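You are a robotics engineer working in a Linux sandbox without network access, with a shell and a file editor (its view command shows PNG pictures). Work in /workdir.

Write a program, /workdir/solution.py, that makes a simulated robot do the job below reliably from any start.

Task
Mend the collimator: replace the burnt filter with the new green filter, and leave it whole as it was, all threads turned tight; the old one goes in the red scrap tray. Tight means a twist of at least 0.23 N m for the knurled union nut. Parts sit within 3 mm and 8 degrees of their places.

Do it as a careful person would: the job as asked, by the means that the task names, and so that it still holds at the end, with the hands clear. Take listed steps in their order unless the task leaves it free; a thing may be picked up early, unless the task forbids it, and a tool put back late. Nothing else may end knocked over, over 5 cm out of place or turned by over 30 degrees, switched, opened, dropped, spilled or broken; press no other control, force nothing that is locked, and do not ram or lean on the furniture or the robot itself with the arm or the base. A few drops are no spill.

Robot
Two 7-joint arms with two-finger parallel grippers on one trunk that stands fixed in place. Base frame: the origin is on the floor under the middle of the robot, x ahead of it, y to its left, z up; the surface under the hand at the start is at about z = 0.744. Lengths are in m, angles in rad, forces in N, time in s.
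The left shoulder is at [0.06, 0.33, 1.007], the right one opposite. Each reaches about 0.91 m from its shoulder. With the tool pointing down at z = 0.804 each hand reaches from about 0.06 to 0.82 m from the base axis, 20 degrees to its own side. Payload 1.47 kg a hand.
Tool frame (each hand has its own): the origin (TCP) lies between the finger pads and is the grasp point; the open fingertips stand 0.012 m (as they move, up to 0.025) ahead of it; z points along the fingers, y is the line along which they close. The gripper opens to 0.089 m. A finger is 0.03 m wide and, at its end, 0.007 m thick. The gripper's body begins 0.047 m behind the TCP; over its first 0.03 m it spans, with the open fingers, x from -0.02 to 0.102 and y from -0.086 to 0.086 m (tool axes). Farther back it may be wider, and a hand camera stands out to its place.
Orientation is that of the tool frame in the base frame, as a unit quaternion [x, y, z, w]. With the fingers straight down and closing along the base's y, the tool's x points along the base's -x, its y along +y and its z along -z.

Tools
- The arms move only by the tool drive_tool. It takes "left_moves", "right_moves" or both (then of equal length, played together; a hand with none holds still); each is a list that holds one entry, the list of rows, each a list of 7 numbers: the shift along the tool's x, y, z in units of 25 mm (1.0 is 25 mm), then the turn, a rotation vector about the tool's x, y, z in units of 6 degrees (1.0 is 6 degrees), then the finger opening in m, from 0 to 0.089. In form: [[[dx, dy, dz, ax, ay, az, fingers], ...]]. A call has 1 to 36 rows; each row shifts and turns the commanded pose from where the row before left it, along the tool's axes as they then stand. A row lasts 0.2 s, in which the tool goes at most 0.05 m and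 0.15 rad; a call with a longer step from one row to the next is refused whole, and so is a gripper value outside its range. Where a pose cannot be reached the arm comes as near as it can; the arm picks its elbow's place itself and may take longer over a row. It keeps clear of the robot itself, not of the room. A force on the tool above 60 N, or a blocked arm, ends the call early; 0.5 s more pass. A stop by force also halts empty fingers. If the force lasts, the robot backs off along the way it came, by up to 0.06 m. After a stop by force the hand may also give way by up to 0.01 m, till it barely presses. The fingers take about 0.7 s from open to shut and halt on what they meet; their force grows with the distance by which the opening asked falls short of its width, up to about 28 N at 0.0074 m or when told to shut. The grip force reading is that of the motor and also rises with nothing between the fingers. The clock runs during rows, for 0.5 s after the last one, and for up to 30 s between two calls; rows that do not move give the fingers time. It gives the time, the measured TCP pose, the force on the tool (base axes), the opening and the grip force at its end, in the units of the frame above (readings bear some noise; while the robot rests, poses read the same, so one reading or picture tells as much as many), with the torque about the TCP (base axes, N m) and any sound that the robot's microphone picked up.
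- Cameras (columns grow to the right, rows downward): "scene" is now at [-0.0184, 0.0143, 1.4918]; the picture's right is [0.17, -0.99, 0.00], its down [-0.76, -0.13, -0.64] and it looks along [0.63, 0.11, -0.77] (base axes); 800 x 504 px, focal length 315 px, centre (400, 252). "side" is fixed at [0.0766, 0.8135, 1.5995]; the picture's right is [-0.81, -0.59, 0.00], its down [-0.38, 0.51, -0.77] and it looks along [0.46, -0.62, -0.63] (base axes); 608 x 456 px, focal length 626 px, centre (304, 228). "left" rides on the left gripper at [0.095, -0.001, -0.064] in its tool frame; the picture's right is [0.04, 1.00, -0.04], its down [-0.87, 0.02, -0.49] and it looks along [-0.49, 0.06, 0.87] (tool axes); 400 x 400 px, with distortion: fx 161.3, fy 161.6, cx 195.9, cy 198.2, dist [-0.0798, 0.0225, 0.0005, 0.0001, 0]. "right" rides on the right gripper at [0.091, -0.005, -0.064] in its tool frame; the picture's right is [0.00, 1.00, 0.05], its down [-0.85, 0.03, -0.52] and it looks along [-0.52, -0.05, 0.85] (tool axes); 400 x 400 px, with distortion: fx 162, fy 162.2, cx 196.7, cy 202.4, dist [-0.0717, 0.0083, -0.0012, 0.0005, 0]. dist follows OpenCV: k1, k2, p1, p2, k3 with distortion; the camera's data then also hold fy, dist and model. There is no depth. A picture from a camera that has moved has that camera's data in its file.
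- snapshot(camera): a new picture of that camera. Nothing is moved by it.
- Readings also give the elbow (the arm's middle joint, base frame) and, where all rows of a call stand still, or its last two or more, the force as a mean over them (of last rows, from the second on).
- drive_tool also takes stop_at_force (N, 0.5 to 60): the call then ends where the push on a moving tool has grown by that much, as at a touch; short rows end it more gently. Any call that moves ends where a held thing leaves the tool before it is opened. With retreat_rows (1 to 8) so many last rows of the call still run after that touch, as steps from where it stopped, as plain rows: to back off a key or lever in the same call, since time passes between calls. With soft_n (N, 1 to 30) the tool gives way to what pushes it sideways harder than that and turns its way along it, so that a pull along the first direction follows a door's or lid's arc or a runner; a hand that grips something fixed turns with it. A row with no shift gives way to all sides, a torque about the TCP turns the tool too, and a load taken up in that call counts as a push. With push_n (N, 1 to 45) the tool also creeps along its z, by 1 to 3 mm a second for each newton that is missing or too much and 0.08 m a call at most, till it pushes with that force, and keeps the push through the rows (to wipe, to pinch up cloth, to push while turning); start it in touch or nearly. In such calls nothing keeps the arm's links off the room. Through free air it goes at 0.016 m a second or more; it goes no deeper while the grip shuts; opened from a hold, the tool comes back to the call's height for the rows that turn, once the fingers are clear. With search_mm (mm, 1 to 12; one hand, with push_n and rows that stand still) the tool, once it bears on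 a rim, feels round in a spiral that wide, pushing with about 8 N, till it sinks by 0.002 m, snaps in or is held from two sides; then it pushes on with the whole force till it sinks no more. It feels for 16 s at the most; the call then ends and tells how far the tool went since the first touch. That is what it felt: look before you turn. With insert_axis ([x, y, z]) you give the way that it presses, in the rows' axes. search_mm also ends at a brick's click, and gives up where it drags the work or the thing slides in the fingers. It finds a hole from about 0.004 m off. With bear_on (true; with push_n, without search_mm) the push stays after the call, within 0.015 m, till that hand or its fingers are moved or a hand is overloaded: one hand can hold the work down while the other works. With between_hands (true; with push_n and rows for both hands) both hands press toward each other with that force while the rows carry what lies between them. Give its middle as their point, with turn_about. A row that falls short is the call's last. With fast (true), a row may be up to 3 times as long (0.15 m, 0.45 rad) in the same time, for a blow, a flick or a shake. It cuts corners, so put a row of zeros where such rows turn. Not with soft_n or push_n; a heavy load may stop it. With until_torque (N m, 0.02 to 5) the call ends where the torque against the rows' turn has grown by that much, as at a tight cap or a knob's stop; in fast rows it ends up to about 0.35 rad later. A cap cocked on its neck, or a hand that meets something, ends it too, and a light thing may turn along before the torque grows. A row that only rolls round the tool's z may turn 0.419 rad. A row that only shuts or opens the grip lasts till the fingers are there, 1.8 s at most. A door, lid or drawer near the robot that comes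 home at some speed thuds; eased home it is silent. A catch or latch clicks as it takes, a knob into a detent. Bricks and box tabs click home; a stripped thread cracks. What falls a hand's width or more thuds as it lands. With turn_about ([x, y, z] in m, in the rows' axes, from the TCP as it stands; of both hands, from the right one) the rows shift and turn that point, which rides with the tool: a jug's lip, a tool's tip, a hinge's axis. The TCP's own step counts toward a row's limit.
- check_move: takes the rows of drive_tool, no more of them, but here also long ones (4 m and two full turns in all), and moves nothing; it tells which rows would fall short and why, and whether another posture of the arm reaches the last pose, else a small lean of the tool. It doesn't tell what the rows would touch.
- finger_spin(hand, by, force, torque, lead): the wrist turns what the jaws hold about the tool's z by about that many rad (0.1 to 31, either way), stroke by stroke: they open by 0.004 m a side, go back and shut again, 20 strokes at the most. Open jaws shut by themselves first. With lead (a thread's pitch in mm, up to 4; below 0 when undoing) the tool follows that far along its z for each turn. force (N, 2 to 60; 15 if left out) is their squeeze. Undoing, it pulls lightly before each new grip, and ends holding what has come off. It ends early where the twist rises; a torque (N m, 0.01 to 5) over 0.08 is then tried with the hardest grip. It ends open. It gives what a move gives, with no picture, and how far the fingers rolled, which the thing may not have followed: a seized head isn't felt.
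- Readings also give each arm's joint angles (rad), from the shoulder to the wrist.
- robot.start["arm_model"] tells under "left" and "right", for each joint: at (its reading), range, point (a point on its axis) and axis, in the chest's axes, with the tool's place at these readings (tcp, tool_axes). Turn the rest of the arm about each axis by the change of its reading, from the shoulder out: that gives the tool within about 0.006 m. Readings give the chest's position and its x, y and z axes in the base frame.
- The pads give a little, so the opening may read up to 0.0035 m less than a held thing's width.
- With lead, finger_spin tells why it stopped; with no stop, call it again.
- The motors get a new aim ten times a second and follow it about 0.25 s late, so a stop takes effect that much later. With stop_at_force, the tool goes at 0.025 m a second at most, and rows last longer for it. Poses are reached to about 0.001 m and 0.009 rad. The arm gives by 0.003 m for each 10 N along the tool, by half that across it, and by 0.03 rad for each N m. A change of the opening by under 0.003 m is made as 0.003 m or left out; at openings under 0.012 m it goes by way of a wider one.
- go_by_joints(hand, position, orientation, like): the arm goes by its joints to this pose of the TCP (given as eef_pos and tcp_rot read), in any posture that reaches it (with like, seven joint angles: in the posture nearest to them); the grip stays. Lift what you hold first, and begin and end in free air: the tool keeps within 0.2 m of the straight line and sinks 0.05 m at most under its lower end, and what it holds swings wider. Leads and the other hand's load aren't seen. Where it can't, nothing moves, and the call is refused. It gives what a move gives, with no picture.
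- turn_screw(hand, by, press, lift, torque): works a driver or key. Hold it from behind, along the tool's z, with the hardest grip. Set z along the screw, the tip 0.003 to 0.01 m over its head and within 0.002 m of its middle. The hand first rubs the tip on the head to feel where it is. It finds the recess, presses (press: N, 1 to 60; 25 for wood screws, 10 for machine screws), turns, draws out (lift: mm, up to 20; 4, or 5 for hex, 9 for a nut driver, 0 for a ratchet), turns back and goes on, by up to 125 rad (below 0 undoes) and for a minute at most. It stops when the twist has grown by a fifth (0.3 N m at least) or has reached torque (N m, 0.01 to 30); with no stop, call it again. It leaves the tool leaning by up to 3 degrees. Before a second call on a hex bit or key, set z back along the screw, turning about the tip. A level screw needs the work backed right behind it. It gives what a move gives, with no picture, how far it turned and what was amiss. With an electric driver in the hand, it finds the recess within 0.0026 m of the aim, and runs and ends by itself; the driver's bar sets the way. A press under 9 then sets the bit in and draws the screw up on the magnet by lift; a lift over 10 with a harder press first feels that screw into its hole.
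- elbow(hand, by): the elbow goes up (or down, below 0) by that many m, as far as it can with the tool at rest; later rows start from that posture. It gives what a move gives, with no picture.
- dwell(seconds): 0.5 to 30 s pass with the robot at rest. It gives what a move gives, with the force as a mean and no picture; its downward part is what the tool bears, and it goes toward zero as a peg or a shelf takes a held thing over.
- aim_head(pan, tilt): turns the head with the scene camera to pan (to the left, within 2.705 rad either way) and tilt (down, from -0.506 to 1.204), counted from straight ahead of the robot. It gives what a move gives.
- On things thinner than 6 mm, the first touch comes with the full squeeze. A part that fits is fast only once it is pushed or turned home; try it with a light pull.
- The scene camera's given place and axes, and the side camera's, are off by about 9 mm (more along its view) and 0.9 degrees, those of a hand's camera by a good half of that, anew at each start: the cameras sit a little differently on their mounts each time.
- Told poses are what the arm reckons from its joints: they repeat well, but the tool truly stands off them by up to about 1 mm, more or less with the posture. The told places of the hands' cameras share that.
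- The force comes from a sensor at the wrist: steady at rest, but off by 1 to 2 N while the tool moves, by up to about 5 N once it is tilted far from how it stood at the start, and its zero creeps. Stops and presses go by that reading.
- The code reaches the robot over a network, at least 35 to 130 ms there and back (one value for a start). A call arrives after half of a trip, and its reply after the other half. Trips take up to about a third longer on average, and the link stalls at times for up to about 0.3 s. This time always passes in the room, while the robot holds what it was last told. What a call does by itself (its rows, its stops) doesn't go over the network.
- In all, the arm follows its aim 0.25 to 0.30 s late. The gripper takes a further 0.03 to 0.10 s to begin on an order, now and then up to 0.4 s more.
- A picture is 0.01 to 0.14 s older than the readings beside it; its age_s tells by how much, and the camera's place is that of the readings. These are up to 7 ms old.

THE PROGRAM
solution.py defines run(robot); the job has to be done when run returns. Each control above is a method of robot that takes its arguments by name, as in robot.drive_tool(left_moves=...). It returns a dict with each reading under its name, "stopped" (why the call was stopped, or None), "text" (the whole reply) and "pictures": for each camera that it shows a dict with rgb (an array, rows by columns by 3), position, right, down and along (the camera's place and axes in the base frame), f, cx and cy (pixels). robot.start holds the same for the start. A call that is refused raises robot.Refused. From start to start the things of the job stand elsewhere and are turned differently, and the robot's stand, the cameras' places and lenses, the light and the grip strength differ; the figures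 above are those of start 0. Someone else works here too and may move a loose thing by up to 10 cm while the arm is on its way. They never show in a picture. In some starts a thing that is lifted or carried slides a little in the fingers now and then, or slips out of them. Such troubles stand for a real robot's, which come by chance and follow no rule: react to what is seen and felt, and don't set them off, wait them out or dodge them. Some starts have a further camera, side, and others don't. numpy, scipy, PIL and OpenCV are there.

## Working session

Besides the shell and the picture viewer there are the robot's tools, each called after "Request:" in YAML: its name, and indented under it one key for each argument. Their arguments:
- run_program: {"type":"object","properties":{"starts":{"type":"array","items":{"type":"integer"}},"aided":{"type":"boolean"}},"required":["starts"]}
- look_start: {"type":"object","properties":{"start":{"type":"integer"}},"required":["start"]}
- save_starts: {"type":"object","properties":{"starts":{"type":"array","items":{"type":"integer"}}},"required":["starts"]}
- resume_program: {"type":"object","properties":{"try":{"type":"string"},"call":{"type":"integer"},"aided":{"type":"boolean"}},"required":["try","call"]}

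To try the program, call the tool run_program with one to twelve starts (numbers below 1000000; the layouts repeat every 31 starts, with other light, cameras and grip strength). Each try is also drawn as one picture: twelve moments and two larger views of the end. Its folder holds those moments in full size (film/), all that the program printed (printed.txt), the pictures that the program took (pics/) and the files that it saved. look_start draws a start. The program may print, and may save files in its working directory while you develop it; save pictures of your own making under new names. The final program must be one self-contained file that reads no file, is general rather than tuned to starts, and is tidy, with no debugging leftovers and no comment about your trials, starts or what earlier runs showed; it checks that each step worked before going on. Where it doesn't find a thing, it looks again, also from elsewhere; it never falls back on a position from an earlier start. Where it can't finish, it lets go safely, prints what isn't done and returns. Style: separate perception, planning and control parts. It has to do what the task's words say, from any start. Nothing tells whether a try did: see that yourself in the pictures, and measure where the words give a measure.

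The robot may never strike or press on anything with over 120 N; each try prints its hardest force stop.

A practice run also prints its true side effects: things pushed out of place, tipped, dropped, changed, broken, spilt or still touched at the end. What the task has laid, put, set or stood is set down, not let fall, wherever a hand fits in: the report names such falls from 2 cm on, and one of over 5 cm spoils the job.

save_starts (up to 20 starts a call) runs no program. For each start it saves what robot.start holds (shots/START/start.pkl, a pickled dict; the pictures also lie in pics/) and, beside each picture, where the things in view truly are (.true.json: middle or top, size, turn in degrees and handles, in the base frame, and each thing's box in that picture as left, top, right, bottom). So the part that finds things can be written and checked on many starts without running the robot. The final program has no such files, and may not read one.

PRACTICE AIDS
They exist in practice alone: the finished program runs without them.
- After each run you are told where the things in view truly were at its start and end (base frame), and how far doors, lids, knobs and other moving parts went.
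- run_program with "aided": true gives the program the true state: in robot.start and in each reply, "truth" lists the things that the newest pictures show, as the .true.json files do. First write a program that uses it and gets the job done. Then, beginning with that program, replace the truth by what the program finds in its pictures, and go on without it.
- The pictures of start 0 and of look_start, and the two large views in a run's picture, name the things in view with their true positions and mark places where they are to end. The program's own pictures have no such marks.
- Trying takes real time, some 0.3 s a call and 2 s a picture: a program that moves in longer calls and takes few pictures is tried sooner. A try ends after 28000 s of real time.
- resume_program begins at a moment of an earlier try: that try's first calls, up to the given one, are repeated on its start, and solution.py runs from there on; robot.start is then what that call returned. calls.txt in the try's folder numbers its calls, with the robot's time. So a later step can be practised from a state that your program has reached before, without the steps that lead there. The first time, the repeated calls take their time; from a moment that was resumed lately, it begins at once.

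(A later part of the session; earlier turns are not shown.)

```bash
cd /workdir && md5sum solution.py && wc -l solution.py && ls runs | tail -15
```

```text
2e1d298dac9cbeae3c4e6e01c3ae7938  solution.py
1867 solution.py
031_start205
032_start205
033_start205
034_start212
034_start213
034_start214
034_start215
034_start216
034_start217
034_start218
034_start219
034_start220
034_start221
034_start222
034_start223
```

Request:
run_program:
  starts: [224,225,226,227,228,229,230,231,232,233,234,235]

```text
start 224: the program ran to its end; ended at 498 s after 267 calls; force stops 0; side effects: none; picture: runs/035_start224/film.png
truly, at the start (base frame, m): collimator service stand middle [0.597, 0.017, 0.769], turned -88.0 degrees; green filter middle [0.623, 0.21, 0.764], turned -78.0 degrees; brass collimator tube middle [0.597, 0.017, 0.84], turned -88.0 degrees; knurled union nut middle [0.597, 0.017, 0.803], turned -88.0 degrees; red scrap tray top [0.646, -0.148, 0.753], turned 97.0 degrees; service board middle [0.64, 0.166, 0.753], turned -89.0 degrees; lab bottle middle [0.555, 0.412, 0.82], turned 119.0 degrees; reagent jar middle [0.502, -0.296, 0.803], turned -116.0 degrees; crystallising dish middle [0.516, -0.103, 0.764], turned -131.0 degrees; red scrap tray middle [0.646, -0.148, 0.763], turned -83.0 degrees
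truly, at the end (base frame, m): collimator service stand middle [0.597, 0.017, 0.769], turned -88.0 degrees; green filter middle [0.596, 0.017, 0.793], turned -123.0 degrees; blue pinhole disc middle [0.597, 0.016, 0.805], turned -70.0 degrees; brass collimator tube middle [0.597, 0.016, 0.84], turned -89.0 degrees; knurled union nut middle [0.597, 0.017, 0.803], turned -11.0 degrees; burnt filter middle [0.645, -0.135, 0.761], turned 154.0 degrees; red scrap tray top [0.647, -0.148, 0.753], turned 97.0 degrees; lab bottle middle [0.555, 0.412, 0.82], turned 119.0 degrees; reagent jar middle [0.502, -0.296, 0.803], turned -116.0 degrees; lint-free cloth middle [0.716, -0.524, 0.86], its own corners [[0.816, -0.58, 0.86], [0.774, -0.429, 0.861], [0.622, -0.469, 0.862], [0.664, -0.62, 0.86]], 100% lying open

start 225: the program ran to its end; ended at 389 s after 239 calls; force stops 0; side effects: none; picture: runs/035_start225/film.png
truly, at the start (base frame, m): collimator service stand middle [0.648, -0.056, 0.761], turned -67.0 degrees; green filter middle [0.54, 0.112, 0.757], turned -100.0 degrees; brass collimator tube middle [0.648, -0.056, 0.829], turned -67.0 degrees; knurled union nut middle [0.648, -0.056, 0.795], turned -89.0 degrees; red scrap tray top [0.628, -0.211, 0.746], turned 105.0 degrees; red scrap tray middle [0.628, -0.211, 0.755], turned -75.0 degrees; service board middle [0.599, 0.122, 0.746], turned -68.0 degrees; crystallising dish middle [0.463, -0.054, 0.757], turned -104.0 degrees; lint-free cloth middle [0.735, -0.559, 0.853], its own corners [[0.836, -0.613, 0.853], [0.79, -0.463, 0.854], [0.639, -0.506, 0.855], [0.685, -0.656, 0.854]], 100% lying open
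truly, at the end (base frame, m): collimator service stand middle [0.645, -0.058, 0.761], turned -67.0 degrees; green filter middle [0.645, -0.058, 0.784], turned -102.0 degrees; brass collimator tube middle [0.645, -0.057, 0.829], turned -67.0 degrees; knurled union nut middle [0.645, -0.058, 0.794], turned -151.0 degrees; burnt filter middle [0.631, -0.21, 0.753], turned -80.0 degrees; red scrap tray top [0.629, -0.211, 0.746], turned 105.0 degrees

start 226: the program ran to its end; ended at 397 s after 237 calls; force stops 0; side effects: none; picture: runs/035_start226/film.png
truly, at the start (base frame, m): collimator service stand middle [0.589, 0.13, 0.755], turned -106.0 degrees; green filter middle [0.636, 0.268, 0.75], turned -122.0 degrees; brass collimator tube middle [0.589, 0.13, 0.827], turned -106.0 degrees; knurled union nut middle [0.589, 0.13, 0.79], turned -106.0 degrees; red scrap tray top [0.631, -0.031, 0.739], turned 67.0 degrees; lab beaker middle [0.475, 0.526, 0.782], turned 48.0 degrees; service board middle [0.57, 0.304, 0.738], turned -90.0 degrees; red scrap tray middle [0.631, -0.031, 0.75], turned -113.0 degrees; crystallising dish middle [0.389, 0.093, 0.75], turned -83.0 degrees; lint-free cloth middle [0.686, -0.395, 0.845], its own corners [[0.787, -0.45, 0.845], [0.742, -0.299, 0.846], [0.591, -0.341, 0.847], [0.635, -0.492, 0.846]], 100% lying open; laundry basket middle [0.74, 0.542, 0.778], turned -175.0 degrees
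truly, at the end (base frame, m): collimator service stand middle [0.587, 0.13, 0.755], turned -106.0 degrees; green filter middle [0.587, 0.13, 0.779], turned -69.0 degrees; blue pinhole disc middle [0.587, 0.13, 0.791], turned -108.0 degrees; brass collimator tube middle [0.587, 0.13, 0.827], turned -4.0 degrees; knurled union nut middle [0.587, 0.13, 0.79], turned -36.0 degrees; burnt filter middle [0.633, -0.031, 0.747], turned -111.0 degrees; red scrap tray top [0.631, -0.031, 0.739], turned 67.0 degrees; lab beaker middle [0.475, 0.526, 0.782], turned 48.0 degrees; lint-free cloth middle [0.686, -0.395, 0.845], its own corners [[0.787, -0.45, 0.845], [0.742, -0.299, 0.846], [0.591, -0.341, 0.847], [0.635, -0.492, 0.846]], 100% lying open; service board middle [0.57, 0.304, 0.738], turned -90.0 degrees

start 227: the program ran to its end; ended at 450 s after 255 calls; force stops 0; side effects: none; picture: runs/035_start227/film.png
truly, at the start (base frame, m): collimator service stand middle [0.592, -0.1, 0.752], turned -85.0 degrees; green filter middle [0.589, 0.003, 0.748], turned 117.0 degrees; brass collimator tube middle [0.592, -0.1, 0.822], turned -85.0 degrees; knurled union nut middle [0.592, -0.1, 0.786], turned -85.0 degrees; red scrap tray top [0.57, -0.248, 0.737], turned 113.0 degrees; solvent bottle middle [0.403, -0.403, 0.837], turned -81.0 degrees; service board middle [0.573, 0.065, 0.737], turned -78.0 degrees; long-stemmed green ball middle [0.524, 0.283, 0.788], turned -35.0 degrees; red scrap tray middle [0.57, -0.248, 0.747], turned -67.0 degrees; crystallising dish middle [0.406, -0.137, 0.749], turned -50.0 degrees; lint-free cloth middle [0.673, -0.626, 0.843], its own corners [[0.77, -0.687, 0.843], [0.735, -0.534, 0.844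], [0.581, -0.566, 0.845], [0.616, -0.719, 0.844]], 100% lying open
truly, at the end (base frame, m): collimator service stand middle [0.592, -0.1, 0.752], turned -87.0 degrees; green filter middle [0.592, -0.101, 0.776], turned 38.0 degrees; brass collimator tube middle [0.592, -0.1, 0.822], turned -34.0 degrees; knurled union nut middle [0.592, -0.1, 0.786], turned -179.0 degrees; burnt filter middle [0.569, -0.245, 0.744], turned -65.0 degrees; red scrap tray top [0.57, -0.248, 0.737], turned 113.0 degrees; solvent bottle middle [0.403, -0.403, 0.837], turned -81.0 degrees; long-stemmed green ball middle [0.524, 0.283, 0.788], turned -35.0 degrees; red scrap tray middle [0.57, -0.248, 0.747], turned -67.0 degrees; crystallising dish middle [0.406, -0.137, 0.749], turned -50.0 degrees

start 228: the program ran to its end; ended at 400 s after 233 calls; force stops 0; side effects: none; picture: runs/035_start228/film.png
truly, at the start (base frame, m): collimator service stand middle [0.638, -0.016, 0.755], turned -93.0 degrees; green filter middle [0.572, 0.2, 0.75], turned -124.0 degrees; brass collimator tube middle [0.638, -0.016, 0.824], turned -93.0 degrees; knurled union nut middle [0.638, -0.016, 0.789], turned 15.0 degrees; red scrap tray top [0.517, -0.213, 0.739], turned 56.0 degrees; solvent bottle middle [0.479, 0.357, 0.841], turned 81.0 degrees; service board middle [0.623, 0.154, 0.739], turned -102.0 degrees; crystallising dish middle [0.41, -0.053, 0.752], turned -76.0 degrees; red scrap tray middle [0.517, -0.213, 0.749], turned -124.0 degrees; conical flask middle [0.372, -0.446, 0.808], turned -72.0 degrees
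truly, at the end (base frame, m): collimator service stand middle [0.638, -0.015, 0.755], turned -93.0 degrees; green filter middle [0.638, -0.016, 0.778], turned 116.0 degrees; blue pinhole disc middle [0.638, -0.015, 0.79], turned -93.0 degrees; brass collimator tube middle [0.637, -0.015, 0.824], turned -93.0 degrees; knurled union nut middle [0.638, -0.015, 0.788], turned 161.0 degrees; burnt filter middle [0.517, -0.213, 0.747], turned -95.0 degrees; red scrap tray top [0.517, -0.213, 0.739], turned 56.0 degrees; solvent bottle middle [0.479, 0.357, 0.841], turned 81.0 degrees; conical flask middle [0.372, -0.446, 0.808], turned -72.0 degrees; lint-free cloth middle [0.604, -0.564, 0.846], its own corners [[0.693, -0.637, 0.846], [0.677, -0.481, 0.847], [0.521, -0.494, 0.848], [0.536, -0.65, 0.847]], 100% lying open; red scrap tray middle [0.517, -0.213, 0.749], turned -124.0 degrees

start 229: the program ran to its end; ended at 456 s after 268 calls; force stops 0; side effects: none; picture: runs/035_start229/film.png
truly, at the start (base frame, m): collimator service stand middle [0.683, -0.053, 0.768], turned -93.0 degrees; green filter middle [0.536, 0.152, 0.764], turned 2.0 degrees; brass collimator tube middle [0.683, -0.053, 0.837], turned -93.0 degrees; knurled union nut middle [0.683, -0.053, 0.801], turned -93.0 degrees; red scrap tray top [0.598, -0.192, 0.753], turned 77.0 degrees; red scrap tray middle [0.598, -0.192, 0.763], turned -103.0 degrees; crystallising dish middle [0.436, -0.022, 0.764], turned -48.0 degrees; service board middle [0.581, 0.109, 0.752], turned -95.0 degrees; reagent jar middle [0.518, 0.318, 0.804], turned -41.0 degrees; long-stemmed green ball middle [0.658, -0.388, 0.801], turned -178.0 degrees; lint-free cloth middle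 [0.598, -0.59, 0.859], its own corners [[0.689, -0.66, 0.859], [0.668, -0.504, 0.86], [0.512, -0.522, 0.861], [0.533, -0.678, 0.86]], 100% lying open; collimator leaflet middle [0.869, -0.125, 0.881], turned -95.0 degrees
truly, at the end (base frame, m): collimator service stand middle [0.681, -0.053, 0.768], turned -93.0 degrees; green filter middle [0.681, -0.053, 0.791], turned 117.0 degrees; brass collimator tube middle [0.681, -0.053, 0.837], turned -84.0 degrees; knurled union nut middle [0.681, -0.053, 0.801], turned 35.0 degrees; burnt filter middle [0.597, -0.189, 0.76], turned 170.0 degrees; red scrap tray top [0.598, -0.192, 0.753], turned 77.0 degrees; reagent jar middle [0.518, 0.318, 0.804], turned -41.0 degrees; lint-free cloth middle [0.598, -0.59, 0.859], its own corners [[0.689, -0.66, 0.859], [0.668, -0.504, 0.86], [0.512, -0.522, 0.861], [0.533, -0.678, 0.86]], 100% lying open; long-stemmed green ball middle [0.658, -0.388, 0.801], turned -178.0 degrees

start 230: the program ran to its end; ended at 706 s after 387 calls; force stops 0; side effects: none; picture: runs/035_start230/film.png
truly, at the start (base frame, m): collimator service stand middle [0.678, -0.041, 0.768], turned -53.0 degrees; green filter middle [0.676, 0.121, 0.764], turned -58.0 degrees; brass collimator tube middle [0.678, -0.041, 0.835], turned -53.0 degrees; knurled union nut middle [0.678, -0.041, 0.801], turned -53.0 degrees; red scrap tray top [0.584, -0.158, 0.753], turned 81.0 degrees; long-stemmed green ball middle [0.467, -0.313, 0.804], turned -80.0 degrees; red scrap tray middle [0.584, -0.158, 0.762], turned -99.0 degrees; crystallising dish middle [0.46, -0.11, 0.765], turned -132.0 degrees; lint-free cloth middle [0.631, -0.549, 0.86], its own corners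 [[0.721, -0.619, 0.86], [0.702, -0.463, 0.861], [0.545, -0.48, 0.862], [0.564, -0.636, 0.86]], 100% lying open; service board middle [0.642, 0.138, 0.753], turned -92.0 degrees; sponge middle [0.824, -0.565, 0.875]
truly, at the end (base frame, m): collimator service stand middle [0.677, -0.042, 0.768], turned -53.0 degrees; green filter middle [0.677, -0.042, 0.791], turned 169.0 degrees; blue pinhole disc middle [0.677, -0.042, 0.802], turned -53.0 degrees; brass collimator tube middle [0.677, -0.042, 0.835], turned -103.0 degrees; knurled union nut middle [0.677, -0.042, 0.801], turned -34.0 degrees; burnt filter middle [0.587, -0.16, 0.76], turned -47.0 degrees; red scrap tray top [0.584, -0.158, 0.753], turned 81.0 degrees; long-stemmed green ball middle [0.467, -0.313, 0.804], turned -80.0 degrees; lint-free cloth middle [0.631, -0.549, 0.86], its own corners [[0.721, -0.619, 0.86], [0.702, -0.463, 0.861], [0.545, -0.48, 0.862], [0.564, -0.636, 0.86]], 100% lying open
Trying again: the collimator tube slipped out.
Trying again: the fingers met something on the way to the collimator tube.
Trying again: the jaws missed the collimator tube.

start 231: the program ran to its end; ended at 483 s after 288 calls; force stops 0; side effects: none; picture: runs/035_start231/film.png
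truly, at the start (base frame, m): collimator service stand middle [0.674, -0.05, 0.757], turned -107.0 degrees; green filter middle [0.604, 0.177, 0.752], turned 42.0 degrees; brass collimator tube middle [0.674, -0.05, 0.832], turned -107.0 degrees; knurled union nut middle [0.674, -0.05, 0.793], turned -107.0 degrees; red scrap tray top [0.636, -0.2, 0.74], turned 86.0 degrees; lab bottle middle [0.592, 0.344, 0.807], turned 77.0 degrees; crystallising dish middle [0.519, -0.06, 0.75], turned -79.0 degrees; red scrap tray middle [0.636, -0.2, 0.749], turned -94.0 degrees; service board middle [0.658, 0.135, 0.74], turned -103.0 degrees
truly, at the end (base frame, m): collimator service stand middle [0.674, -0.05, 0.757], turned -107.0 degrees; green filter middle [0.675, -0.05, 0.782], turned -11.0 degrees; blue pinhole disc middle [0.675, -0.05, 0.795], turned -106.0 degrees; brass collimator tube middle [0.675, -0.05, 0.832], turned -93.0 degrees; knurled union nut middle [0.674, -0.05, 0.793], turned 2.0 degrees; burnt filter middle [0.637, -0.185, 0.748], turned -66.0 degrees; red scrap tray top [0.636, -0.2, 0.74], turned 86.0 degrees; lab bottle middle [0.592, 0.344, 0.807], turned 77.0 degrees; lint-free cloth middle [0.653, -0.592, 0.847], its own corners [[0.741, -0.664, 0.847], [0.725, -0.508, 0.848], [0.569, -0.522, 0.849], [0.585, -0.678, 0.847]], 100% lying open

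start 232: the program ran to its end; ended at 516 s after 299 calls; force stops 0; side effects: none; picture: runs/035_start232/film.png
truly, at the start (base frame, m): collimator service stand middle [0.707, -0.052, 0.763], turned -111.0 degrees; green filter middle [0.497, 0.157, 0.755], turned -137.0 degrees; brass collimator tube middle [0.707, -0.052, 0.83], turned -111.0 degrees; knurled union nut middle [0.707, -0.052, 0.795], turned -111.0 degrees; red scrap tray top [0.635, -0.246, 0.749], turned 91.0 degrees; service board middle [0.591, 0.123, 0.749], turned -88.0 degrees; crystallising dish middle [0.439, -0.139, 0.76], turned -151.0 degrees; red scrap tray middle [0.635, -0.246, 0.76], turned -89.0 degrees
truly, at the end (base frame, m): collimator service stand middle [0.705, -0.053, 0.763], turned -111.0 degrees; green filter middle [0.705, -0.053, 0.786], turned -128.0 degrees; brass collimator tube middle [0.706, -0.052, 0.83], turned -110.0 degrees; knurled union nut middle [0.705, -0.053, 0.795], turned -25.0 degrees; burnt filter middle [0.634, -0.247, 0.756], turned 148.0 degrees; red scrap tray top [0.635, -0.246, 0.749], turned 91.0 degrees; crystallising dish middle [0.439, -0.139, 0.76], turned -151.0 degrees; lint-free cloth middle [0.668, -0.588, 0.856], its own corners [[0.765, -0.649, 0.856], [0.729, -0.496, 0.857], [0.576, -0.529, 0.858], [0.612, -0.682, 0.856]], 100% lying open

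start 233: the program ran to its end; ended at 460 s after 265 calls; force stops 0; side effects: none; picture: runs/035_start233/film.png
truly, at the start (base frame, m): collimator service stand middle [0.63, 0.076, 0.75], turned -87.0 degrees; green filter middle [0.578, 0.158, 0.738], turned -72.0 degrees; brass collimator tube middle [0.63, 0.076, 0.819], turned -87.0 degrees; knurled union nut middle [0.63, 0.076, 0.784], turned -87.0 degrees; red scrap tray top [0.641, -0.067, 0.735], turned 100.0 degrees; crystallising dish middle [0.488, 0.042, 0.746], turned -95.0 degrees; lab beaker middle [0.416, 0.413, 0.778], turned 30.0 degrees; red scrap tray middle [0.641, -0.067, 0.745], turned -80.0 degrees; service board middle [0.635, 0.255, 0.735], turned -84.0 degrees
truly, at the end (base frame, m): collimator service stand middle [0.63, 0.077, 0.75], turned -86.0 degrees; green filter middle [0.63, 0.077, 0.774], turned -44.0 degrees; blue pinhole disc middle [0.63, 0.077, 0.785], turned -155.0 degrees; brass collimator tube middle [0.63, 0.077, 0.819], turned -85.0 degrees; knurled union nut middle [0.63, 0.077, 0.784], turned 154.0 degrees; burnt filter middle [0.638, -0.055, 0.742], turned -93.0 degrees; red scrap tray top [0.641, -0.067, 0.735], turned 100.0 degrees; lab beaker middle [0.416, 0.413, 0.778], turned 30.0 degrees

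start 234: the program ran to its end; ended at 505 s after 296 calls; force stops 0; side effects: none; picture: runs/035_start234/film.png
truly, at the start (base frame, m): collimator service stand middle [0.701, 0.075, 0.761], turned -62.0 degrees; green filter middle [0.718, 0.195, 0.757], turned -22.0 degrees; brass collimator tube middle [0.701, 0.075, 0.826], turned -62.0 degrees; knurled union nut middle [0.701, 0.075, 0.792], turned -62.0 degrees; red scrap tray top [0.719, -0.102, 0.746], turned 96.0 degrees; long-stemmed green ball middle [0.545, -0.069, 0.796], turned -61.0 degrees; crystallising dish middle [0.54, 0.038, 0.757], turned -99.0 degrees; service board middle [0.678, 0.252, 0.746], turned -87.0 degrees; red scrap tray middle [0.719, -0.102, 0.756], turned -84.0 degrees
truly, at the end (base frame, m): collimator service stand middle [0.698, 0.077, 0.761], turned -64.0 degrees; green filter middle [0.699, 0.077, 0.783], turned 36.0 degrees; blue pinhole disc middle [0.699, 0.077, 0.794], turned -47.0 degrees; brass collimator tube middle [0.699, 0.077, 0.826], turned -64.0 degrees; knurled union nut middle [0.698, 0.077, 0.792], turned 14.0 degrees; burnt filter middle [0.721, -0.101, 0.753], turned -111.0 degrees; red scrap tray top [0.719, -0.102, 0.746], turned 96.0 degrees

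start 235: the program ran to its end; ended at 558 s after 325 calls; force stops 0; side effects: none; picture: runs/035_start235/film.png
truly, at the start (base frame, m): collimator service stand middle [0.709, 0.058, 0.753], turned -59.0 degrees; green filter middle [0.555, 0.195, 0.75], turned -176.0 degrees; brass collimator tube middle [0.709, 0.058, 0.821], turned -59.0 degrees; knurled union nut middle [0.709, 0.058, 0.786], turned -59.0 degrees; red scrap tray top [0.643, -0.163, 0.738], turned 52.0 degrees; service board middle [0.63, 0.223, 0.738], turned -86.0 degrees; crystallising dish middle [0.525, 0.028, 0.749], turned -112.0 degrees; red scrap tray middle [0.643, -0.163, 0.748], turned -128.0 degrees
truly, at the end (base frame, m): collimator service stand middle [0.708, 0.059, 0.753], turned -59.0 degrees; green filter middle [0.708, 0.059, 0.776], turned -11.0 degrees; blue pinhole disc middle [0.708, 0.059, 0.788], turned 144.0 degrees; brass collimator tube middle [0.708, 0.059, 0.821], turned -56.0 degrees; knurled union nut middle [0.708, 0.059, 0.786], turned -74.0 degrees; burnt filter middle [0.644, -0.161, 0.745], turned -9.0 degrees; red scrap tray top [0.643, -0.163, 0.738], turned 52.0 degrees
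```

View /workdir/runs/035_start230/film.png

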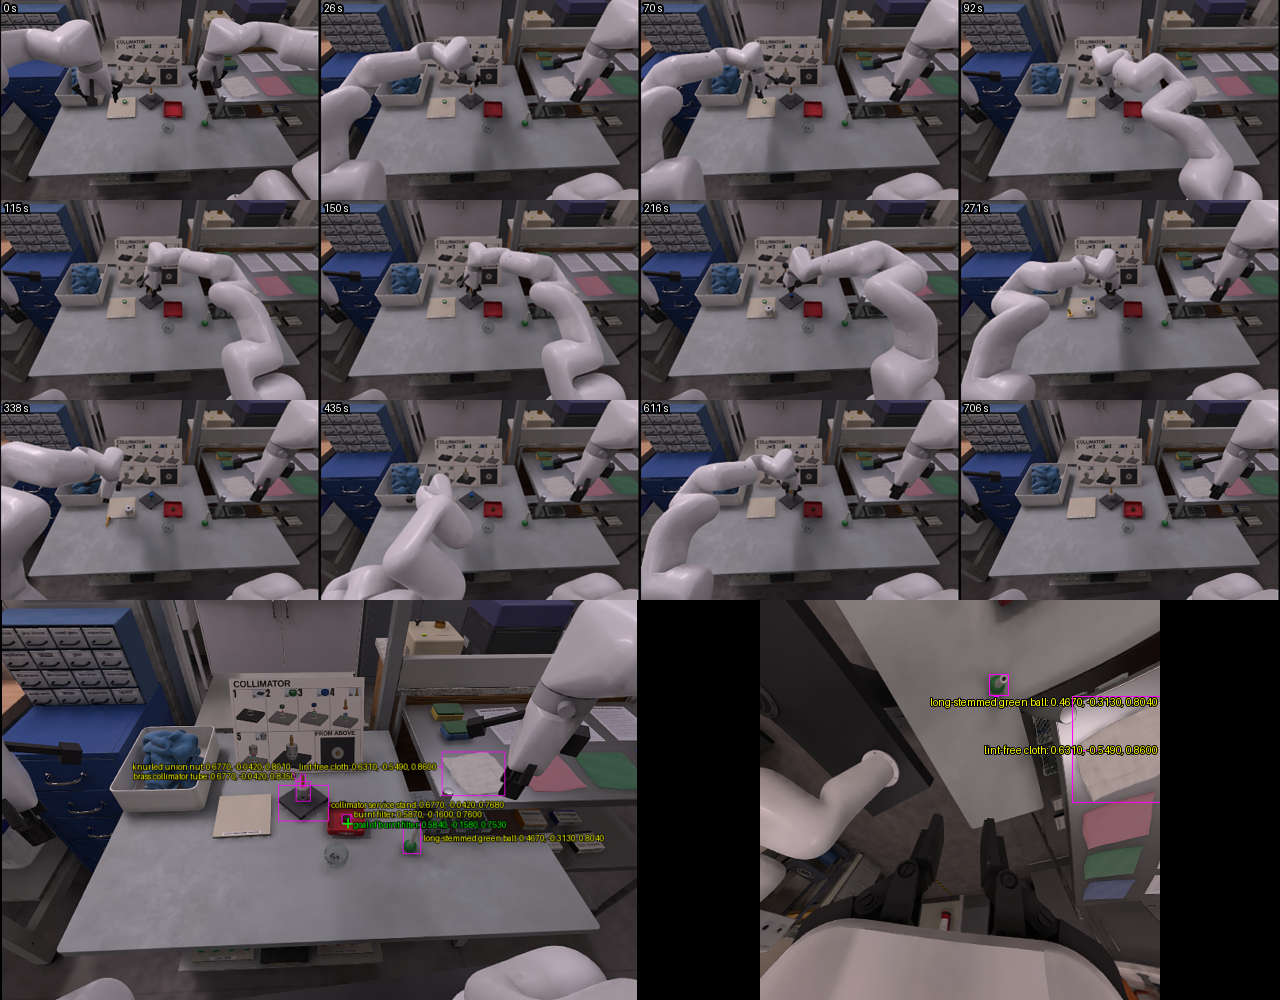

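```bash
cd /workdir && for s in 224 225 226 227 228 229 230 231 232 233 234 235; do echo "== $s"; cat runs/035_start$s/printed.txt; done; ls runs/035_start230; tail -15 runs/035_start230/calls.txt | cut -c1-250
```

```text
== 224
== 225
== 226
== 227
== 228
== 229
== 230
Trying again: the collimator tube slipped out.
Trying again: the fingers met something on the way to the collimator tube.
Trying again: the jaws missed the collimator tube.
== 231
== 232
== 233
== 234
== 235
calls.txt
film
film.png
pics
printed.txt
solution.py
373 690.6 s drive_tool
374 691.4 s drive_tool
375 692.3 s drive_tool
376 693.2 s drive_tool
377 694.0 s drive_tool
378 695.0 s drive_tool
379 695.9 s drive_tool
380 696.8 s drive_tool
381 697.6 s drive_tool
382 698.5 s drive_tool
383 699.4 s drive_tool
384 700.4 s drive_tool
385 701.9 s drive_tool
386 703.8 s drive_tool
387 706.3 s go_by_joints
```

```bash
cd /workdir && md5sum solution.py && ls runs | tail -3
```

```text
2e1d298dac9cbeae3c4e6e01c3ae7938  solution.py
035_start233
035_start234
035_start235
```

Request:
run_program:
  starts: [236,237,238,239,240,241,242,243,244,245,246,247]

```text
start 236: the program ran to its end; ended at 583 s after 336 calls; force stops 0; side effects: none; picture: runs/036_start236/film.png
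truly, at the start (base frame, m): collimator service stand middle [0.724, 0.068, 0.754], turned -92.0 degrees; green filter middle [0.521, 0.166, 0.75], turned -109.0 degrees; brass collimator tube middle [0.724, 0.068, 0.822], turned -92.0 degrees; knurled union nut middle [0.724, 0.068, 0.787], turned -92.0 degrees; red scrap tray top [0.584, -0.126, 0.738], turned 106.0 degrees; service board middle [0.569, 0.229, 0.738], turned -83.0 degrees; crystallising dish middle [0.474, 0.036, 0.749], turned -86.0 degrees; reagent jar middle [0.436, -0.363, 0.789], turned 49.0 degrees; red scrap tray middle [0.584, -0.126, 0.748], turned -74.0 degrees; lint-free cloth middle [0.654, -0.475, 0.845], its own corners [[0.749, -0.539, 0.845], [0.719, -0.385, 0.846], [0.564, -0.412, 0.847], [0.594, -0.567, 0.846]], 100% lying open
truly, at the end (base frame, m): collimator service stand middle [0.723, 0.069, 0.754], turned -93.0 degrees; green filter middle [0.723, 0.069, 0.777], turned -167.0 degrees; brass collimator tube middle [0.724, 0.069, 0.822], turned -97.0 degrees; knurled union nut middle [0.723, 0.069, 0.787], turned -153.0 degrees; burnt filter middle [0.587, -0.125, 0.746], turned -26.0 degrees; red scrap tray top [0.584, -0.126, 0.738], turned 106.0 degrees; reagent jar middle [0.436, -0.363, 0.789], turned 49.0 degrees; lint-free cloth middle [0.654, -0.475, 0.845], its own corners [[0.749, -0.539, 0.845], [0.719, -0.385, 0.846], [0.564, -0.412, 0.847], [0.594, -0.567, 0.846]], 100% lying open
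Trying again: the green filter doesn't go into its seat.

start 237: the program ran to its end; ended at 740 s after 421 calls; force stops 0; side effects: none; picture: runs/036_start237/film.png
truly, at the start (base frame, m): collimator service stand middle [0.608, -0.139, 0.771], turned -75.0 degrees; green filter middle [0.536, 0.0, 0.766], turned 59.0 degrees; brass collimator tube middle [0.608, -0.139, 0.846], turned -75.0 degrees; knurled union nut middle [0.608, -0.139, 0.807], turned -75.0 degrees; red scrap tray top [0.588, -0.33, 0.754], turned 87.0 degrees; crystallising dish middle [0.442, -0.19, 0.764], turned -148.0 degrees; red scrap tray middle [0.588, -0.33, 0.765], turned -93.0 degrees; service board middle [0.551, 0.043, 0.754], turned -60.0 degrees; lint-free cloth middle [0.628, -0.647, 0.86], its own corners [[0.721, -0.714, 0.86], [0.695, -0.559, 0.861], [0.54, -0.582, 0.862], [0.566, -0.737, 0.861]], 100% lying open; collimator leaflet middle [0.851, -0.192, 0.882], turned -102.0 degrees
truly, at the end (base frame, m): collimator service stand middle [0.608, -0.139, 0.771], turned -75.0 degrees; green filter middle [0.608, -0.138, 0.796], turned 116.0 degrees; blue pinhole disc middle [0.608, -0.138, 0.809], turned -75.0 degrees; brass collimator tube middle [0.608, -0.138, 0.846], turned -126.0 degrees; knurled union nut middle [0.608, -0.139, 0.807], turned 132.0 degrees; burnt filter middle [0.587, -0.33, 0.762], turned -94.0 degrees; red scrap tray top [0.588, -0.33, 0.754], turned 87.0 degrees; crystallising dish middle [0.442, -0.19, 0.764], turned -148.0 degrees; red scrap tray middle [0.588, -0.33, 0.765], turned -93.0 degrees; lint-free cloth middle [0.628, -0.647, 0.86], its own corners [[0.721, -0.714, 0.86], [0.695, -0.559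, 0.861], [0.54, -0.582, 0.862], [0.566, -0.737, 0.861]], 100% lying open
Trying again: the union nut slipped out.
Trying again: the collimator tube slipped out.
Trying again: the collimator tube slipped out.

start 238: the program ran to its end; ended at 523 s after 300 calls; force stops 0; side effects: none; picture: runs/036_start238/film.png
truly, at the start (base frame, m): collimator service stand middle [0.696, 0.039, 0.767], turned -70.0 degrees; green filter middle [0.682, 0.137, 0.762], turned -48.0 degrees; brass collimator tube middle [0.696, 0.039, 0.841], turned -70.0 degrees; knurled union nut middle [0.696, 0.039, 0.803], turned -70.0 degrees; red scrap tray top [0.678, -0.143, 0.75], turned 75.0 degrees; crystallising dish middle [0.493, -0.044, 0.761], turned -64.0 degrees; red scrap tray middle [0.678, -0.143, 0.761], turned -105.0 degrees; service board middle [0.652, 0.201, 0.75], turned -74.0 degrees
truly, at the end (base frame, m): collimator service stand middle [0.695, 0.04, 0.767], turned -70.0 degrees; green filter middle [0.695, 0.039, 0.792], turned -174.0 degrees; blue pinhole disc middle [0.696, 0.039, 0.804], turned -65.0 degrees; brass collimator tube middle [0.696, 0.04, 0.841], turned -97.0 degrees; knurled union nut middle [0.695, 0.04, 0.803], turned -48.0 degrees; burnt filter middle [0.681, -0.142, 0.758], turned -68.0 degrees; red scrap tray top [0.679, -0.143, 0.75], turned 75.0 degrees

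start 239: the program ran to its end; ended at 430 s after 241 calls; force stops 0; side effects: none; picture: runs/036_start239/film.png
truly, at the start (base frame, m): collimator service stand middle [0.563, -0.006, 0.75], turned -91.0 degrees; green filter middle [0.492, 0.232, 0.739], turned 68.0 degrees; brass collimator tube middle [0.563, -0.006, 0.815], turned -91.0 degrees; knurled union nut middle [0.563, -0.006, 0.783], turned -176.0 degrees; red scrap tray top [0.545, -0.16, 0.736], turned 77.0 degrees; red scrap tray middle [0.545, -0.16, 0.746], turned -103.0 degrees; crystallising dish middle [0.454, 0.019, 0.747], turned -92.0 degrees; conical flask middle [0.428, 0.388, 0.804], turned -146.0 degrees; service board middle [0.606, 0.164, 0.736], turned -87.0 degrees; long-stemmed green ball middle [0.587, 0.377, 0.787], turned 170.0 degrees; lint-free cloth middle [0.59, -0.522, 0.843], its own corners [[0.681, -0.592, 0.843], [0.66, -0.436, 0.844], [0.504, -0.454, 0.845], [0.525, -0.61, 0.843]], 100% lying open; collimator leaflet middle [0.807, 0.031, 0.865], turned -99.0 degrees
truly, at the end (base frame, m): collimator service stand middle [0.56, -0.009, 0.75], turned -93.0 degrees; green filter middle [0.56, -0.009, 0.772], turned 99.0 degrees; blue pinhole disc middle [0.56, -0.009, 0.783], turned -72.0 degrees; brass collimator tube middle [0.56, -0.008, 0.815], turned -41.0 degrees; knurled union nut middle [0.56, -0.009, 0.782], turned 78.0 degrees; burnt filter middle [0.546, -0.158, 0.743], turned -68.0 degrees; red scrap tray top [0.545, -0.16, 0.736], turned 77.0 degrees; conical flask middle [0.428, 0.388, 0.804], turned -146.0 degrees; lint-free cloth middle [0.59, -0.522, 0.843], its own corners [[0.681, -0.592, 0.843], [0.66,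 -0.436, 0.844], [0.504, -0.454, 0.845], [0.525, -0.61, 0.843]], 100% lying open; long-stemmed green ball middle [0.587, 0.377, 0.787], turned 170.0 degrees

start 240: the program ran to its end; ended at 437 s after 262 calls; force stops 0; side effects: none; picture: runs/036_start240/film.png
truly, at the start (base frame, m): collimator service stand middle [0.7, -0.166, 0.762], turned -75.0 degrees; green filter middle [0.616, 0.055, 0.757], turned 81.0 degrees; brass collimator tube middle [0.7, -0.166, 0.838], turned -75.0 degrees; knurled union nut middle [0.7, -0.166, 0.799], turned -75.0 degrees; red scrap tray top [0.647, -0.326, 0.745], turned 70.0 degrees; wash bottle middle [0.451, -0.44, 0.845], turned -144.0 degrees; red scrap tray middle [0.647, -0.326, 0.755], turned -110.0 degrees; crystallising dish middle [0.445, -0.203, 0.756], turned -69.0 degrees; lint-free cloth middle [0.622, -0.685, 0.851], its own corners [[0.709, -0.759, 0.851], [0.697, -0.603, 0.852], [0.54, -0.612, 0.853], [0.552, -0.769, 0.852]], 100% lying open; service board middle [0.641, 0.024, 0.745], turned -96.0 degrees; lab beaker middle [0.518, 0.307, 0.788], turned 56.0 degrees
truly, at the end (base frame, m): collimator service stand middle [0.7, -0.166, 0.762], turned -75.0 degrees; green filter middle [0.7, -0.165, 0.788], turned 149.0 degrees; brass collimator tube middle [0.701, -0.165, 0.838], turned -77.0 degrees; knurled union nut middle [0.7, -0.166, 0.799], turned -140.0 degrees; burnt filter middle [0.642, -0.321, 0.753], turned -140.0 degrees; red scrap tray top [0.647, -0.326, 0.745], turned 70.0 degrees; wash bottle middle [0.451, -0.44, 0.845], turned -144.0 degrees; lab beaker middle [0.518, 0.307, 0.788], turned 56.0 degrees; crystallising dish middle [0.445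, -0.203, 0.756], turned -69.0 degrees; reagent jar middle [0.653, 0.287, 0.796], turned -69.0 degrees

start 241: the program ran to its end; ended at 554 s after 341 calls; force stops 0; side effects: none; picture: runs/036_start241/film.png
truly, at the start (base frame, m): collimator service stand middle [0.622, -0.045, 0.763], turned -135.0 degrees; green filter middle [0.641, 0.133, 0.758], turned 96.0 degrees; brass collimator tube middle [0.622, -0.045, 0.832], turned -135.0 degrees; knurled union nut middle [0.622, -0.045, 0.797], turned -135.0 degrees; red scrap tray top [0.589, -0.22, 0.748], turned 115.0 degrees; red scrap tray middle [0.589, -0.22, 0.758], turned -65.0 degrees; lint-free cloth middle [0.664, -0.552, 0.854], its own corners [[0.761, -0.612, 0.854], [0.725, -0.459, 0.855], [0.571, -0.493, 0.856], [0.607, -0.646, 0.855]], 100% lying open; alumina grit tub middle [0.382, -0.477, 0.833], turned 14.0 degrees; service board middle [0.631, 0.145, 0.747], turned -98.0 degrees; conical flask middle [0.55, 0.412, 0.816], turned -111.0 degrees; crystallising dish middle [0.396, -0.068, 0.76], turned -124.0 degrees; sponge middle [0.857, -0.546, 0.87]
truly, at the end (base frame, m): collimator service stand middle [0.623, -0.048, 0.763], turned -168.0 degrees; green filter middle [0.623, -0.048, 0.786], turned 27.0 degrees; blue pinhole disc middle [0.623, -0.048, 0.798], turned -169.0 degrees; brass collimator tube middle [0.624, -0.049, 0.832], turned -169.0 degrees; knurled union nut middle [0.623, -0.048, 0.797], turned 163.0 degrees; burnt filter middle [0.591, -0.217, 0.755], turned -146.0 degrees; red scrap tray top [0.589, -0.22, 0.748], turned 115.0 degrees; alumina grit tub middle [0.382, -0.477, 0.833], turned 14.0 degrees; conical flask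 middle [0.55, 0.412, 0.816], turned -111.0 degrees; lint-free cloth middle [0.664, -0.552, 0.854], its own corners [[0.761, -0.612, 0.854], [0.725, -0.459, 0.855], [0.571, -0.493, 0.856], [0.607, -0.646, 0.855]], 100% lying open
Trying again: the union nut slipped out.

start 242: the program ran to its end; ended at 421 s after 246 calls; force stops 0; side effects: none; picture: runs/036_start242/film.png
truly, at the start (base frame, m): collimator service stand middle [0.68, 0.077, 0.753], turned -67.0 degrees; green filter middle [0.588, 0.209, 0.748], turned -135.0 degrees; brass collimator tube middle [0.68, 0.077, 0.829], turned -67.0 degrees; knurled union nut middle [0.68, 0.077, 0.79], turned -67.0 degrees; red scrap tray top [0.617, -0.107, 0.737], turned 81.0 degrees; long-stemmed green ball middle [0.502, -0.33, 0.791], turned -138.0 degrees; red scrap tray middle [0.617, -0.107, 0.747], turned -99.0 degrees; lint-free cloth middle [0.731, -0.434, 0.843], its own corners [[0.832, -0.487, 0.843], [0.786, -0.337, 0.844], [0.635, -0.381, 0.845], [0.681, -0.531, 0.844]], 100% lying open; crystallising dish middle [0.507, 0.038, 0.747], turned -39.0 degrees; service board middle [0.566, 0.248, 0.736], turned -84.0 degrees; conical flask middle [0.462, 0.448, 0.805], turned -34.0 degrees; sponge middle [0.924, -0.415, 0.859]
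truly, at the end (base frame, m): collimator service stand middle [0.677, 0.077, 0.753], turned -67.0 degrees; green filter middle [0.678, 0.077, 0.779], turned -145.0 degrees; blue pinhole disc middle [0.678, 0.076, 0.792], turned -66.0 degrees; brass collimator tube middle [0.678, 0.077, 0.829], turned -67.0 degrees; knurled union nut middle [0.677, 0.077, 0.79], turned -131.0 degrees; burnt filter middle [0.601, -0.104, 0.745], turned 1.0 degrees; red scrap tray top [0.617, -0.107, 0.737], turned 81.0 degrees; conical flask middle [0.462, 0.448, 0.805], turned -34.0 degrees; long-stemmed green ball middle [0.502, -0.33, 0.791], turned -138.0 degrees; service board middle [0.566, 0.248, 0.736], turned -84.0 degrees

start 243: the program ran to its end; ended at 435 s after 244 calls; force stops 0; side effects: none; picture: runs/036_start243/film.png
truly, at the start (base frame, m): collimator service stand middle [0.628, 0.042, 0.754], turned -114.0 degrees; green filter middle [0.586, 0.143, 0.749], turned -32.0 degrees; brass collimator tube middle [0.628, 0.042, 0.823], turned -114.0 degrees; knurled union nut middle [0.628, 0.042, 0.788], turned -114.0 degrees; red scrap tray top [0.633, -0.154, 0.739], turned 62.0 degrees; crystallising dish middle [0.517, -0.069, 0.751], turned -84.0 degrees; red scrap tray middle [0.633, -0.154, 0.749], turned -118.0 degrees; service board middle [0.609, 0.208, 0.738], turned -105.0 degrees; conical flask middle [0.545, 0.461, 0.807], turned 141.0 degrees
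truly, at the end (base frame, m): collimator service stand middle [0.628, 0.042, 0.754], turned -114.0 degrees; green filter middle [0.628, 0.042, 0.777], turned -110.0 degrees; blue pinhole disc middle [0.628, 0.042, 0.789], turned 148.0 degrees; brass collimator tube middle [0.628, 0.042, 0.823], turned -114.0 degrees; knurled union nut middle [0.628, 0.042, 0.788], turned -88.0 degrees; burnt filter middle [0.633, -0.151, 0.746], turned -96.0 degrees; red scrap tray top [0.633, -0.154, 0.739], turned 62.0 degrees; conical flask middle [0.545, 0.461, 0.807], turned 141.0 degrees; lint-free cloth middle [0.683, -0.503, 0.845], its own corners [[0.778, -0.567, 0.845], [0.747, -0.413, 0.846], [0.593, -0.441, 0.847], [0.623, -0.595, 0.846]], 100% lying open

start 244: the program ran to its end; ended at 701 s after 487 calls; force stops 0; side effects: none; picture: runs/036_start244/film.png
truly, at the start (base frame, m): collimator service stand middle [0.705, 0.019, 0.751], turned -65.0 degrees; green filter middle [0.647, 0.168, 0.747], turned 103.0 degrees; brass collimator tube middle [0.705, 0.019, 0.823], turned -65.0 degrees; knurled union nut middle [0.705, 0.019, 0.786], turned -65.0 degrees; red scrap tray top [0.664, -0.218, 0.735], turned 99.0 degrees; crystallising dish middle [0.455, -0.109, 0.747], turned -105.0 degrees; bench cleaner spray middle [0.46, -0.404, 0.866], turned -16.0 degrees; lab beaker middle [0.433, 0.38, 0.779], turned 12.0 degrees; service board middle [0.607, 0.178, 0.735], turned -88.0 degrees; long-stemmed green ball middle [0.562, -0.06, 0.784], turned 20.0 degrees; red scrap tray middle [0.664, -0.218, 0.745], turned -81.0 degrees
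truly, at the end (base frame, m): collimator service stand middle [0.699, 0.025, 0.751], turned -37.0 degrees; green filter middle [0.699, 0.025, 0.776], turned -62.0 degrees; blue pinhole disc middle [0.698, 0.026, 0.788], turned 121.0 degrees; brass collimator tube middle [0.699, 0.026, 0.823], turned -50.0 degrees; knurled union nut middle [0.699, 0.025, 0.786], turned -3.0 degrees; burnt filter middle [0.664, -0.216, 0.743], turned -118.0 degrees; red scrap tray top [0.664, -0.218, 0.735], turned 99.0 degrees; bench cleaner spray middle [0.46, -0.404, 0.866], turned -16.0 degrees; lab beaker middle [0.433, 0.38, 0.779], turned 12.0 degrees

start 245: the program ran to its end; ended at 486 s after 272 calls; force stops 0; side effects: none; picture: runs/036_start245/film.png
truly, at the start (base frame, m): collimator service stand middle [0.683, 0.042, 0.759], turned -116.0 degrees; green filter middle [0.635, 0.214, 0.756], turned 114.0 degrees; brass collimator tube middle [0.683, 0.042, 0.83], turned -116.0 degrees; knurled union nut middle [0.683, 0.042, 0.794], turned -116.0 degrees; red scrap tray top [0.681, -0.185, 0.744], turned 72.0 degrees; bench cleaner spray middle [0.474, -0.387, 0.874], turned -167.0 degrees; crystallising dish middle [0.482, 0.019, 0.754], turned -93.0 degrees; red scrap tray middle [0.681, -0.185, 0.754], turned -108.0 degrees; service board middle [0.7, 0.214, 0.744], turned -93.0 degrees
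truly, at the end (base frame, m): collimator service stand middle [0.682, 0.043, 0.759], turned -116.0 degrees; green filter middle [0.683, 0.042, 0.783], turned 32.0 degrees; blue pinhole disc middle [0.683, 0.042, 0.795], turned -164.0 degrees; brass collimator tube middle [0.683, 0.042, 0.83], turned -116.0 degrees; knurled union nut middle [0.682, 0.043, 0.794], turned -92.0 degrees; burnt filter middle [0.68, -0.183, 0.751], turned 175.0 degrees; red scrap tray top [0.681, -0.185, 0.744], turned 72.0 degrees; bench cleaner spray middle [0.474, -0.387, 0.874], turned -167.0 degrees; lint-free cloth middle [0.689, -0.507, 0.85], its own corners [[0.777, -0.581, 0.85], [0.762, -0.424, 0.851], [0.606, -0.436, 0.852], [0.62, -0.593, 0.851]], 100% lying open

start 246: the program ran to its end; ended at 820 s after 412 calls; force stops 0; side effects: none; picture: runs/036_start246/film.png
truly, at the start (base frame, m): collimator service stand middle [0.56, 0.018, 0.767], turned -99.0 degrees; green filter middle [0.617, 0.159, 0.763], turned -106.0 degrees; brass collimator tube middle [0.56, 0.018, 0.836], turned -99.0 degrees; knurled union nut middle [0.56, 0.018, 0.8], turned -99.0 degrees; red scrap tray top [0.625, -0.19, 0.752], turned 101.0 degrees; reagent jar middle [0.425, -0.372, 0.799], turned 86.0 degrees; crystallising dish middle [0.386, -0.028, 0.762], turned -52.0 degrees; red scrap tray middle [0.625, -0.19, 0.762], turned -79.0 degrees; service board middle [0.573, 0.192, 0.751], turned -83.0 degrees; long-stemmed green ball middle [0.474, 0.422, 0.799], turned -64.0 degrees; lint-free cloth middle [0.627, -0.509, 0.858], its own corners [[0.721, -0.575, 0.858], [0.693, -0.42, 0.859], [0.538, -0.445, 0.86], [0.565, -0.599, 0.859]], 100%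 lying open
truly, at the end (base frame, m): collimator service stand middle [0.558, 0.019, 0.767], turned -100.0 degrees; green filter middle [0.558, 0.018, 0.79], turned -61.0 degrees; blue pinhole disc middle [0.558, 0.019, 0.802], turned 120.0 degrees; brass collimator tube middle [0.558, 0.019, 0.836], turned -81.0 degrees; knurled union nut middle [0.558, 0.019, 0.8], turned 20.0 degrees; burnt filter middle [0.628, -0.188, 0.759], turned -155.0 degrees; red scrap tray top [0.625, -0.19, 0.752], turned 101.0 degrees; reagent jar middle [0.425, -0.372, 0.799], turned 86.0 degrees; long-stemmed green ball middle [0.474, 0.422, 0.799], turned -64.0 degrees; lint-free cloth middle [0.627, -0.509, 0.858], its own corners [[0.721, -0.575, 0.858], [0.693, -0.42, 0.859], [0.538, -0.445, 0.86], [0.565, -0.599, 0.859]], 100% lying open
Trying again: the union nut slipped out.
Trying again: the union nut slipped out.

start 247: the program ran to its end; ended at 444 s after 262 calls; force stops 0; side effects: none; picture: runs/036_start247/film.png
truly, at the start (base frame, m): collimator service stand middle [0.592, 0.026, 0.757], turned -65.0 degrees; green filter middle [0.614, 0.178, 0.753], turned 52.0 degrees; brass collimator tube middle [0.592, 0.026, 0.827], turned -65.0 degrees; knurled union nut middle [0.592, 0.026, 0.791], turned -65.0 degrees; red scrap tray top [0.565, -0.144, 0.741], turned 107.0 degrees; service board middle [0.554, 0.183, 0.741], turned -74.0 degrees; crystallising dish middle [0.44, -0.066, 0.753], turned -115.0 degrees; red scrap tray middle [0.565, -0.144, 0.751], turned -73.0 degrees; laundry basket middle [0.749, 0.428, 0.784], turned -177.0 degrees; blue lab t-shirt middle [0.771, 0.437, 0.785], its own corners (two of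 the hem, then the upper outer ends) [[0.759, 0.53, 0.745], [0.791, 0.427, 0.743], [0.639, 0.511, 0.753], [0.828, 0.509, 0.742]], the middle of its top edge [0.744, 0.325, 0.746], 12% lying open; collimator leaflet middle [0.858, 0.03, 0.87], turned -84.0 degrees
truly, at the end (base frame, m): collimator service stand middle [0.592, 0.026, 0.757], turned -65.0 degrees; green filter middle [0.593, 0.026, 0.781], turned 92.0 degrees; blue pinhole disc middle [0.593, 0.026, 0.793], turned 34.0 degrees; brass collimator tube middle [0.593, 0.026, 0.827], turned -70.0 degrees; knurled union nut middle [0.592, 0.026, 0.791], turned -179.0 degrees; burnt filter middle [0.565, -0.145, 0.749], turned -113.0 degrees; red scrap tray top [0.565, -0.144, 0.741], turned 107.0 degrees; lint-free cloth middle [0.652, -0.506, 0.848], its own corners [[0.75, -0.566, 0.848], [0.712, -0.413, 0.849], [0.559, -0.448, 0.85], [0.597, -0.6, 0.849]], 100% lying open
```

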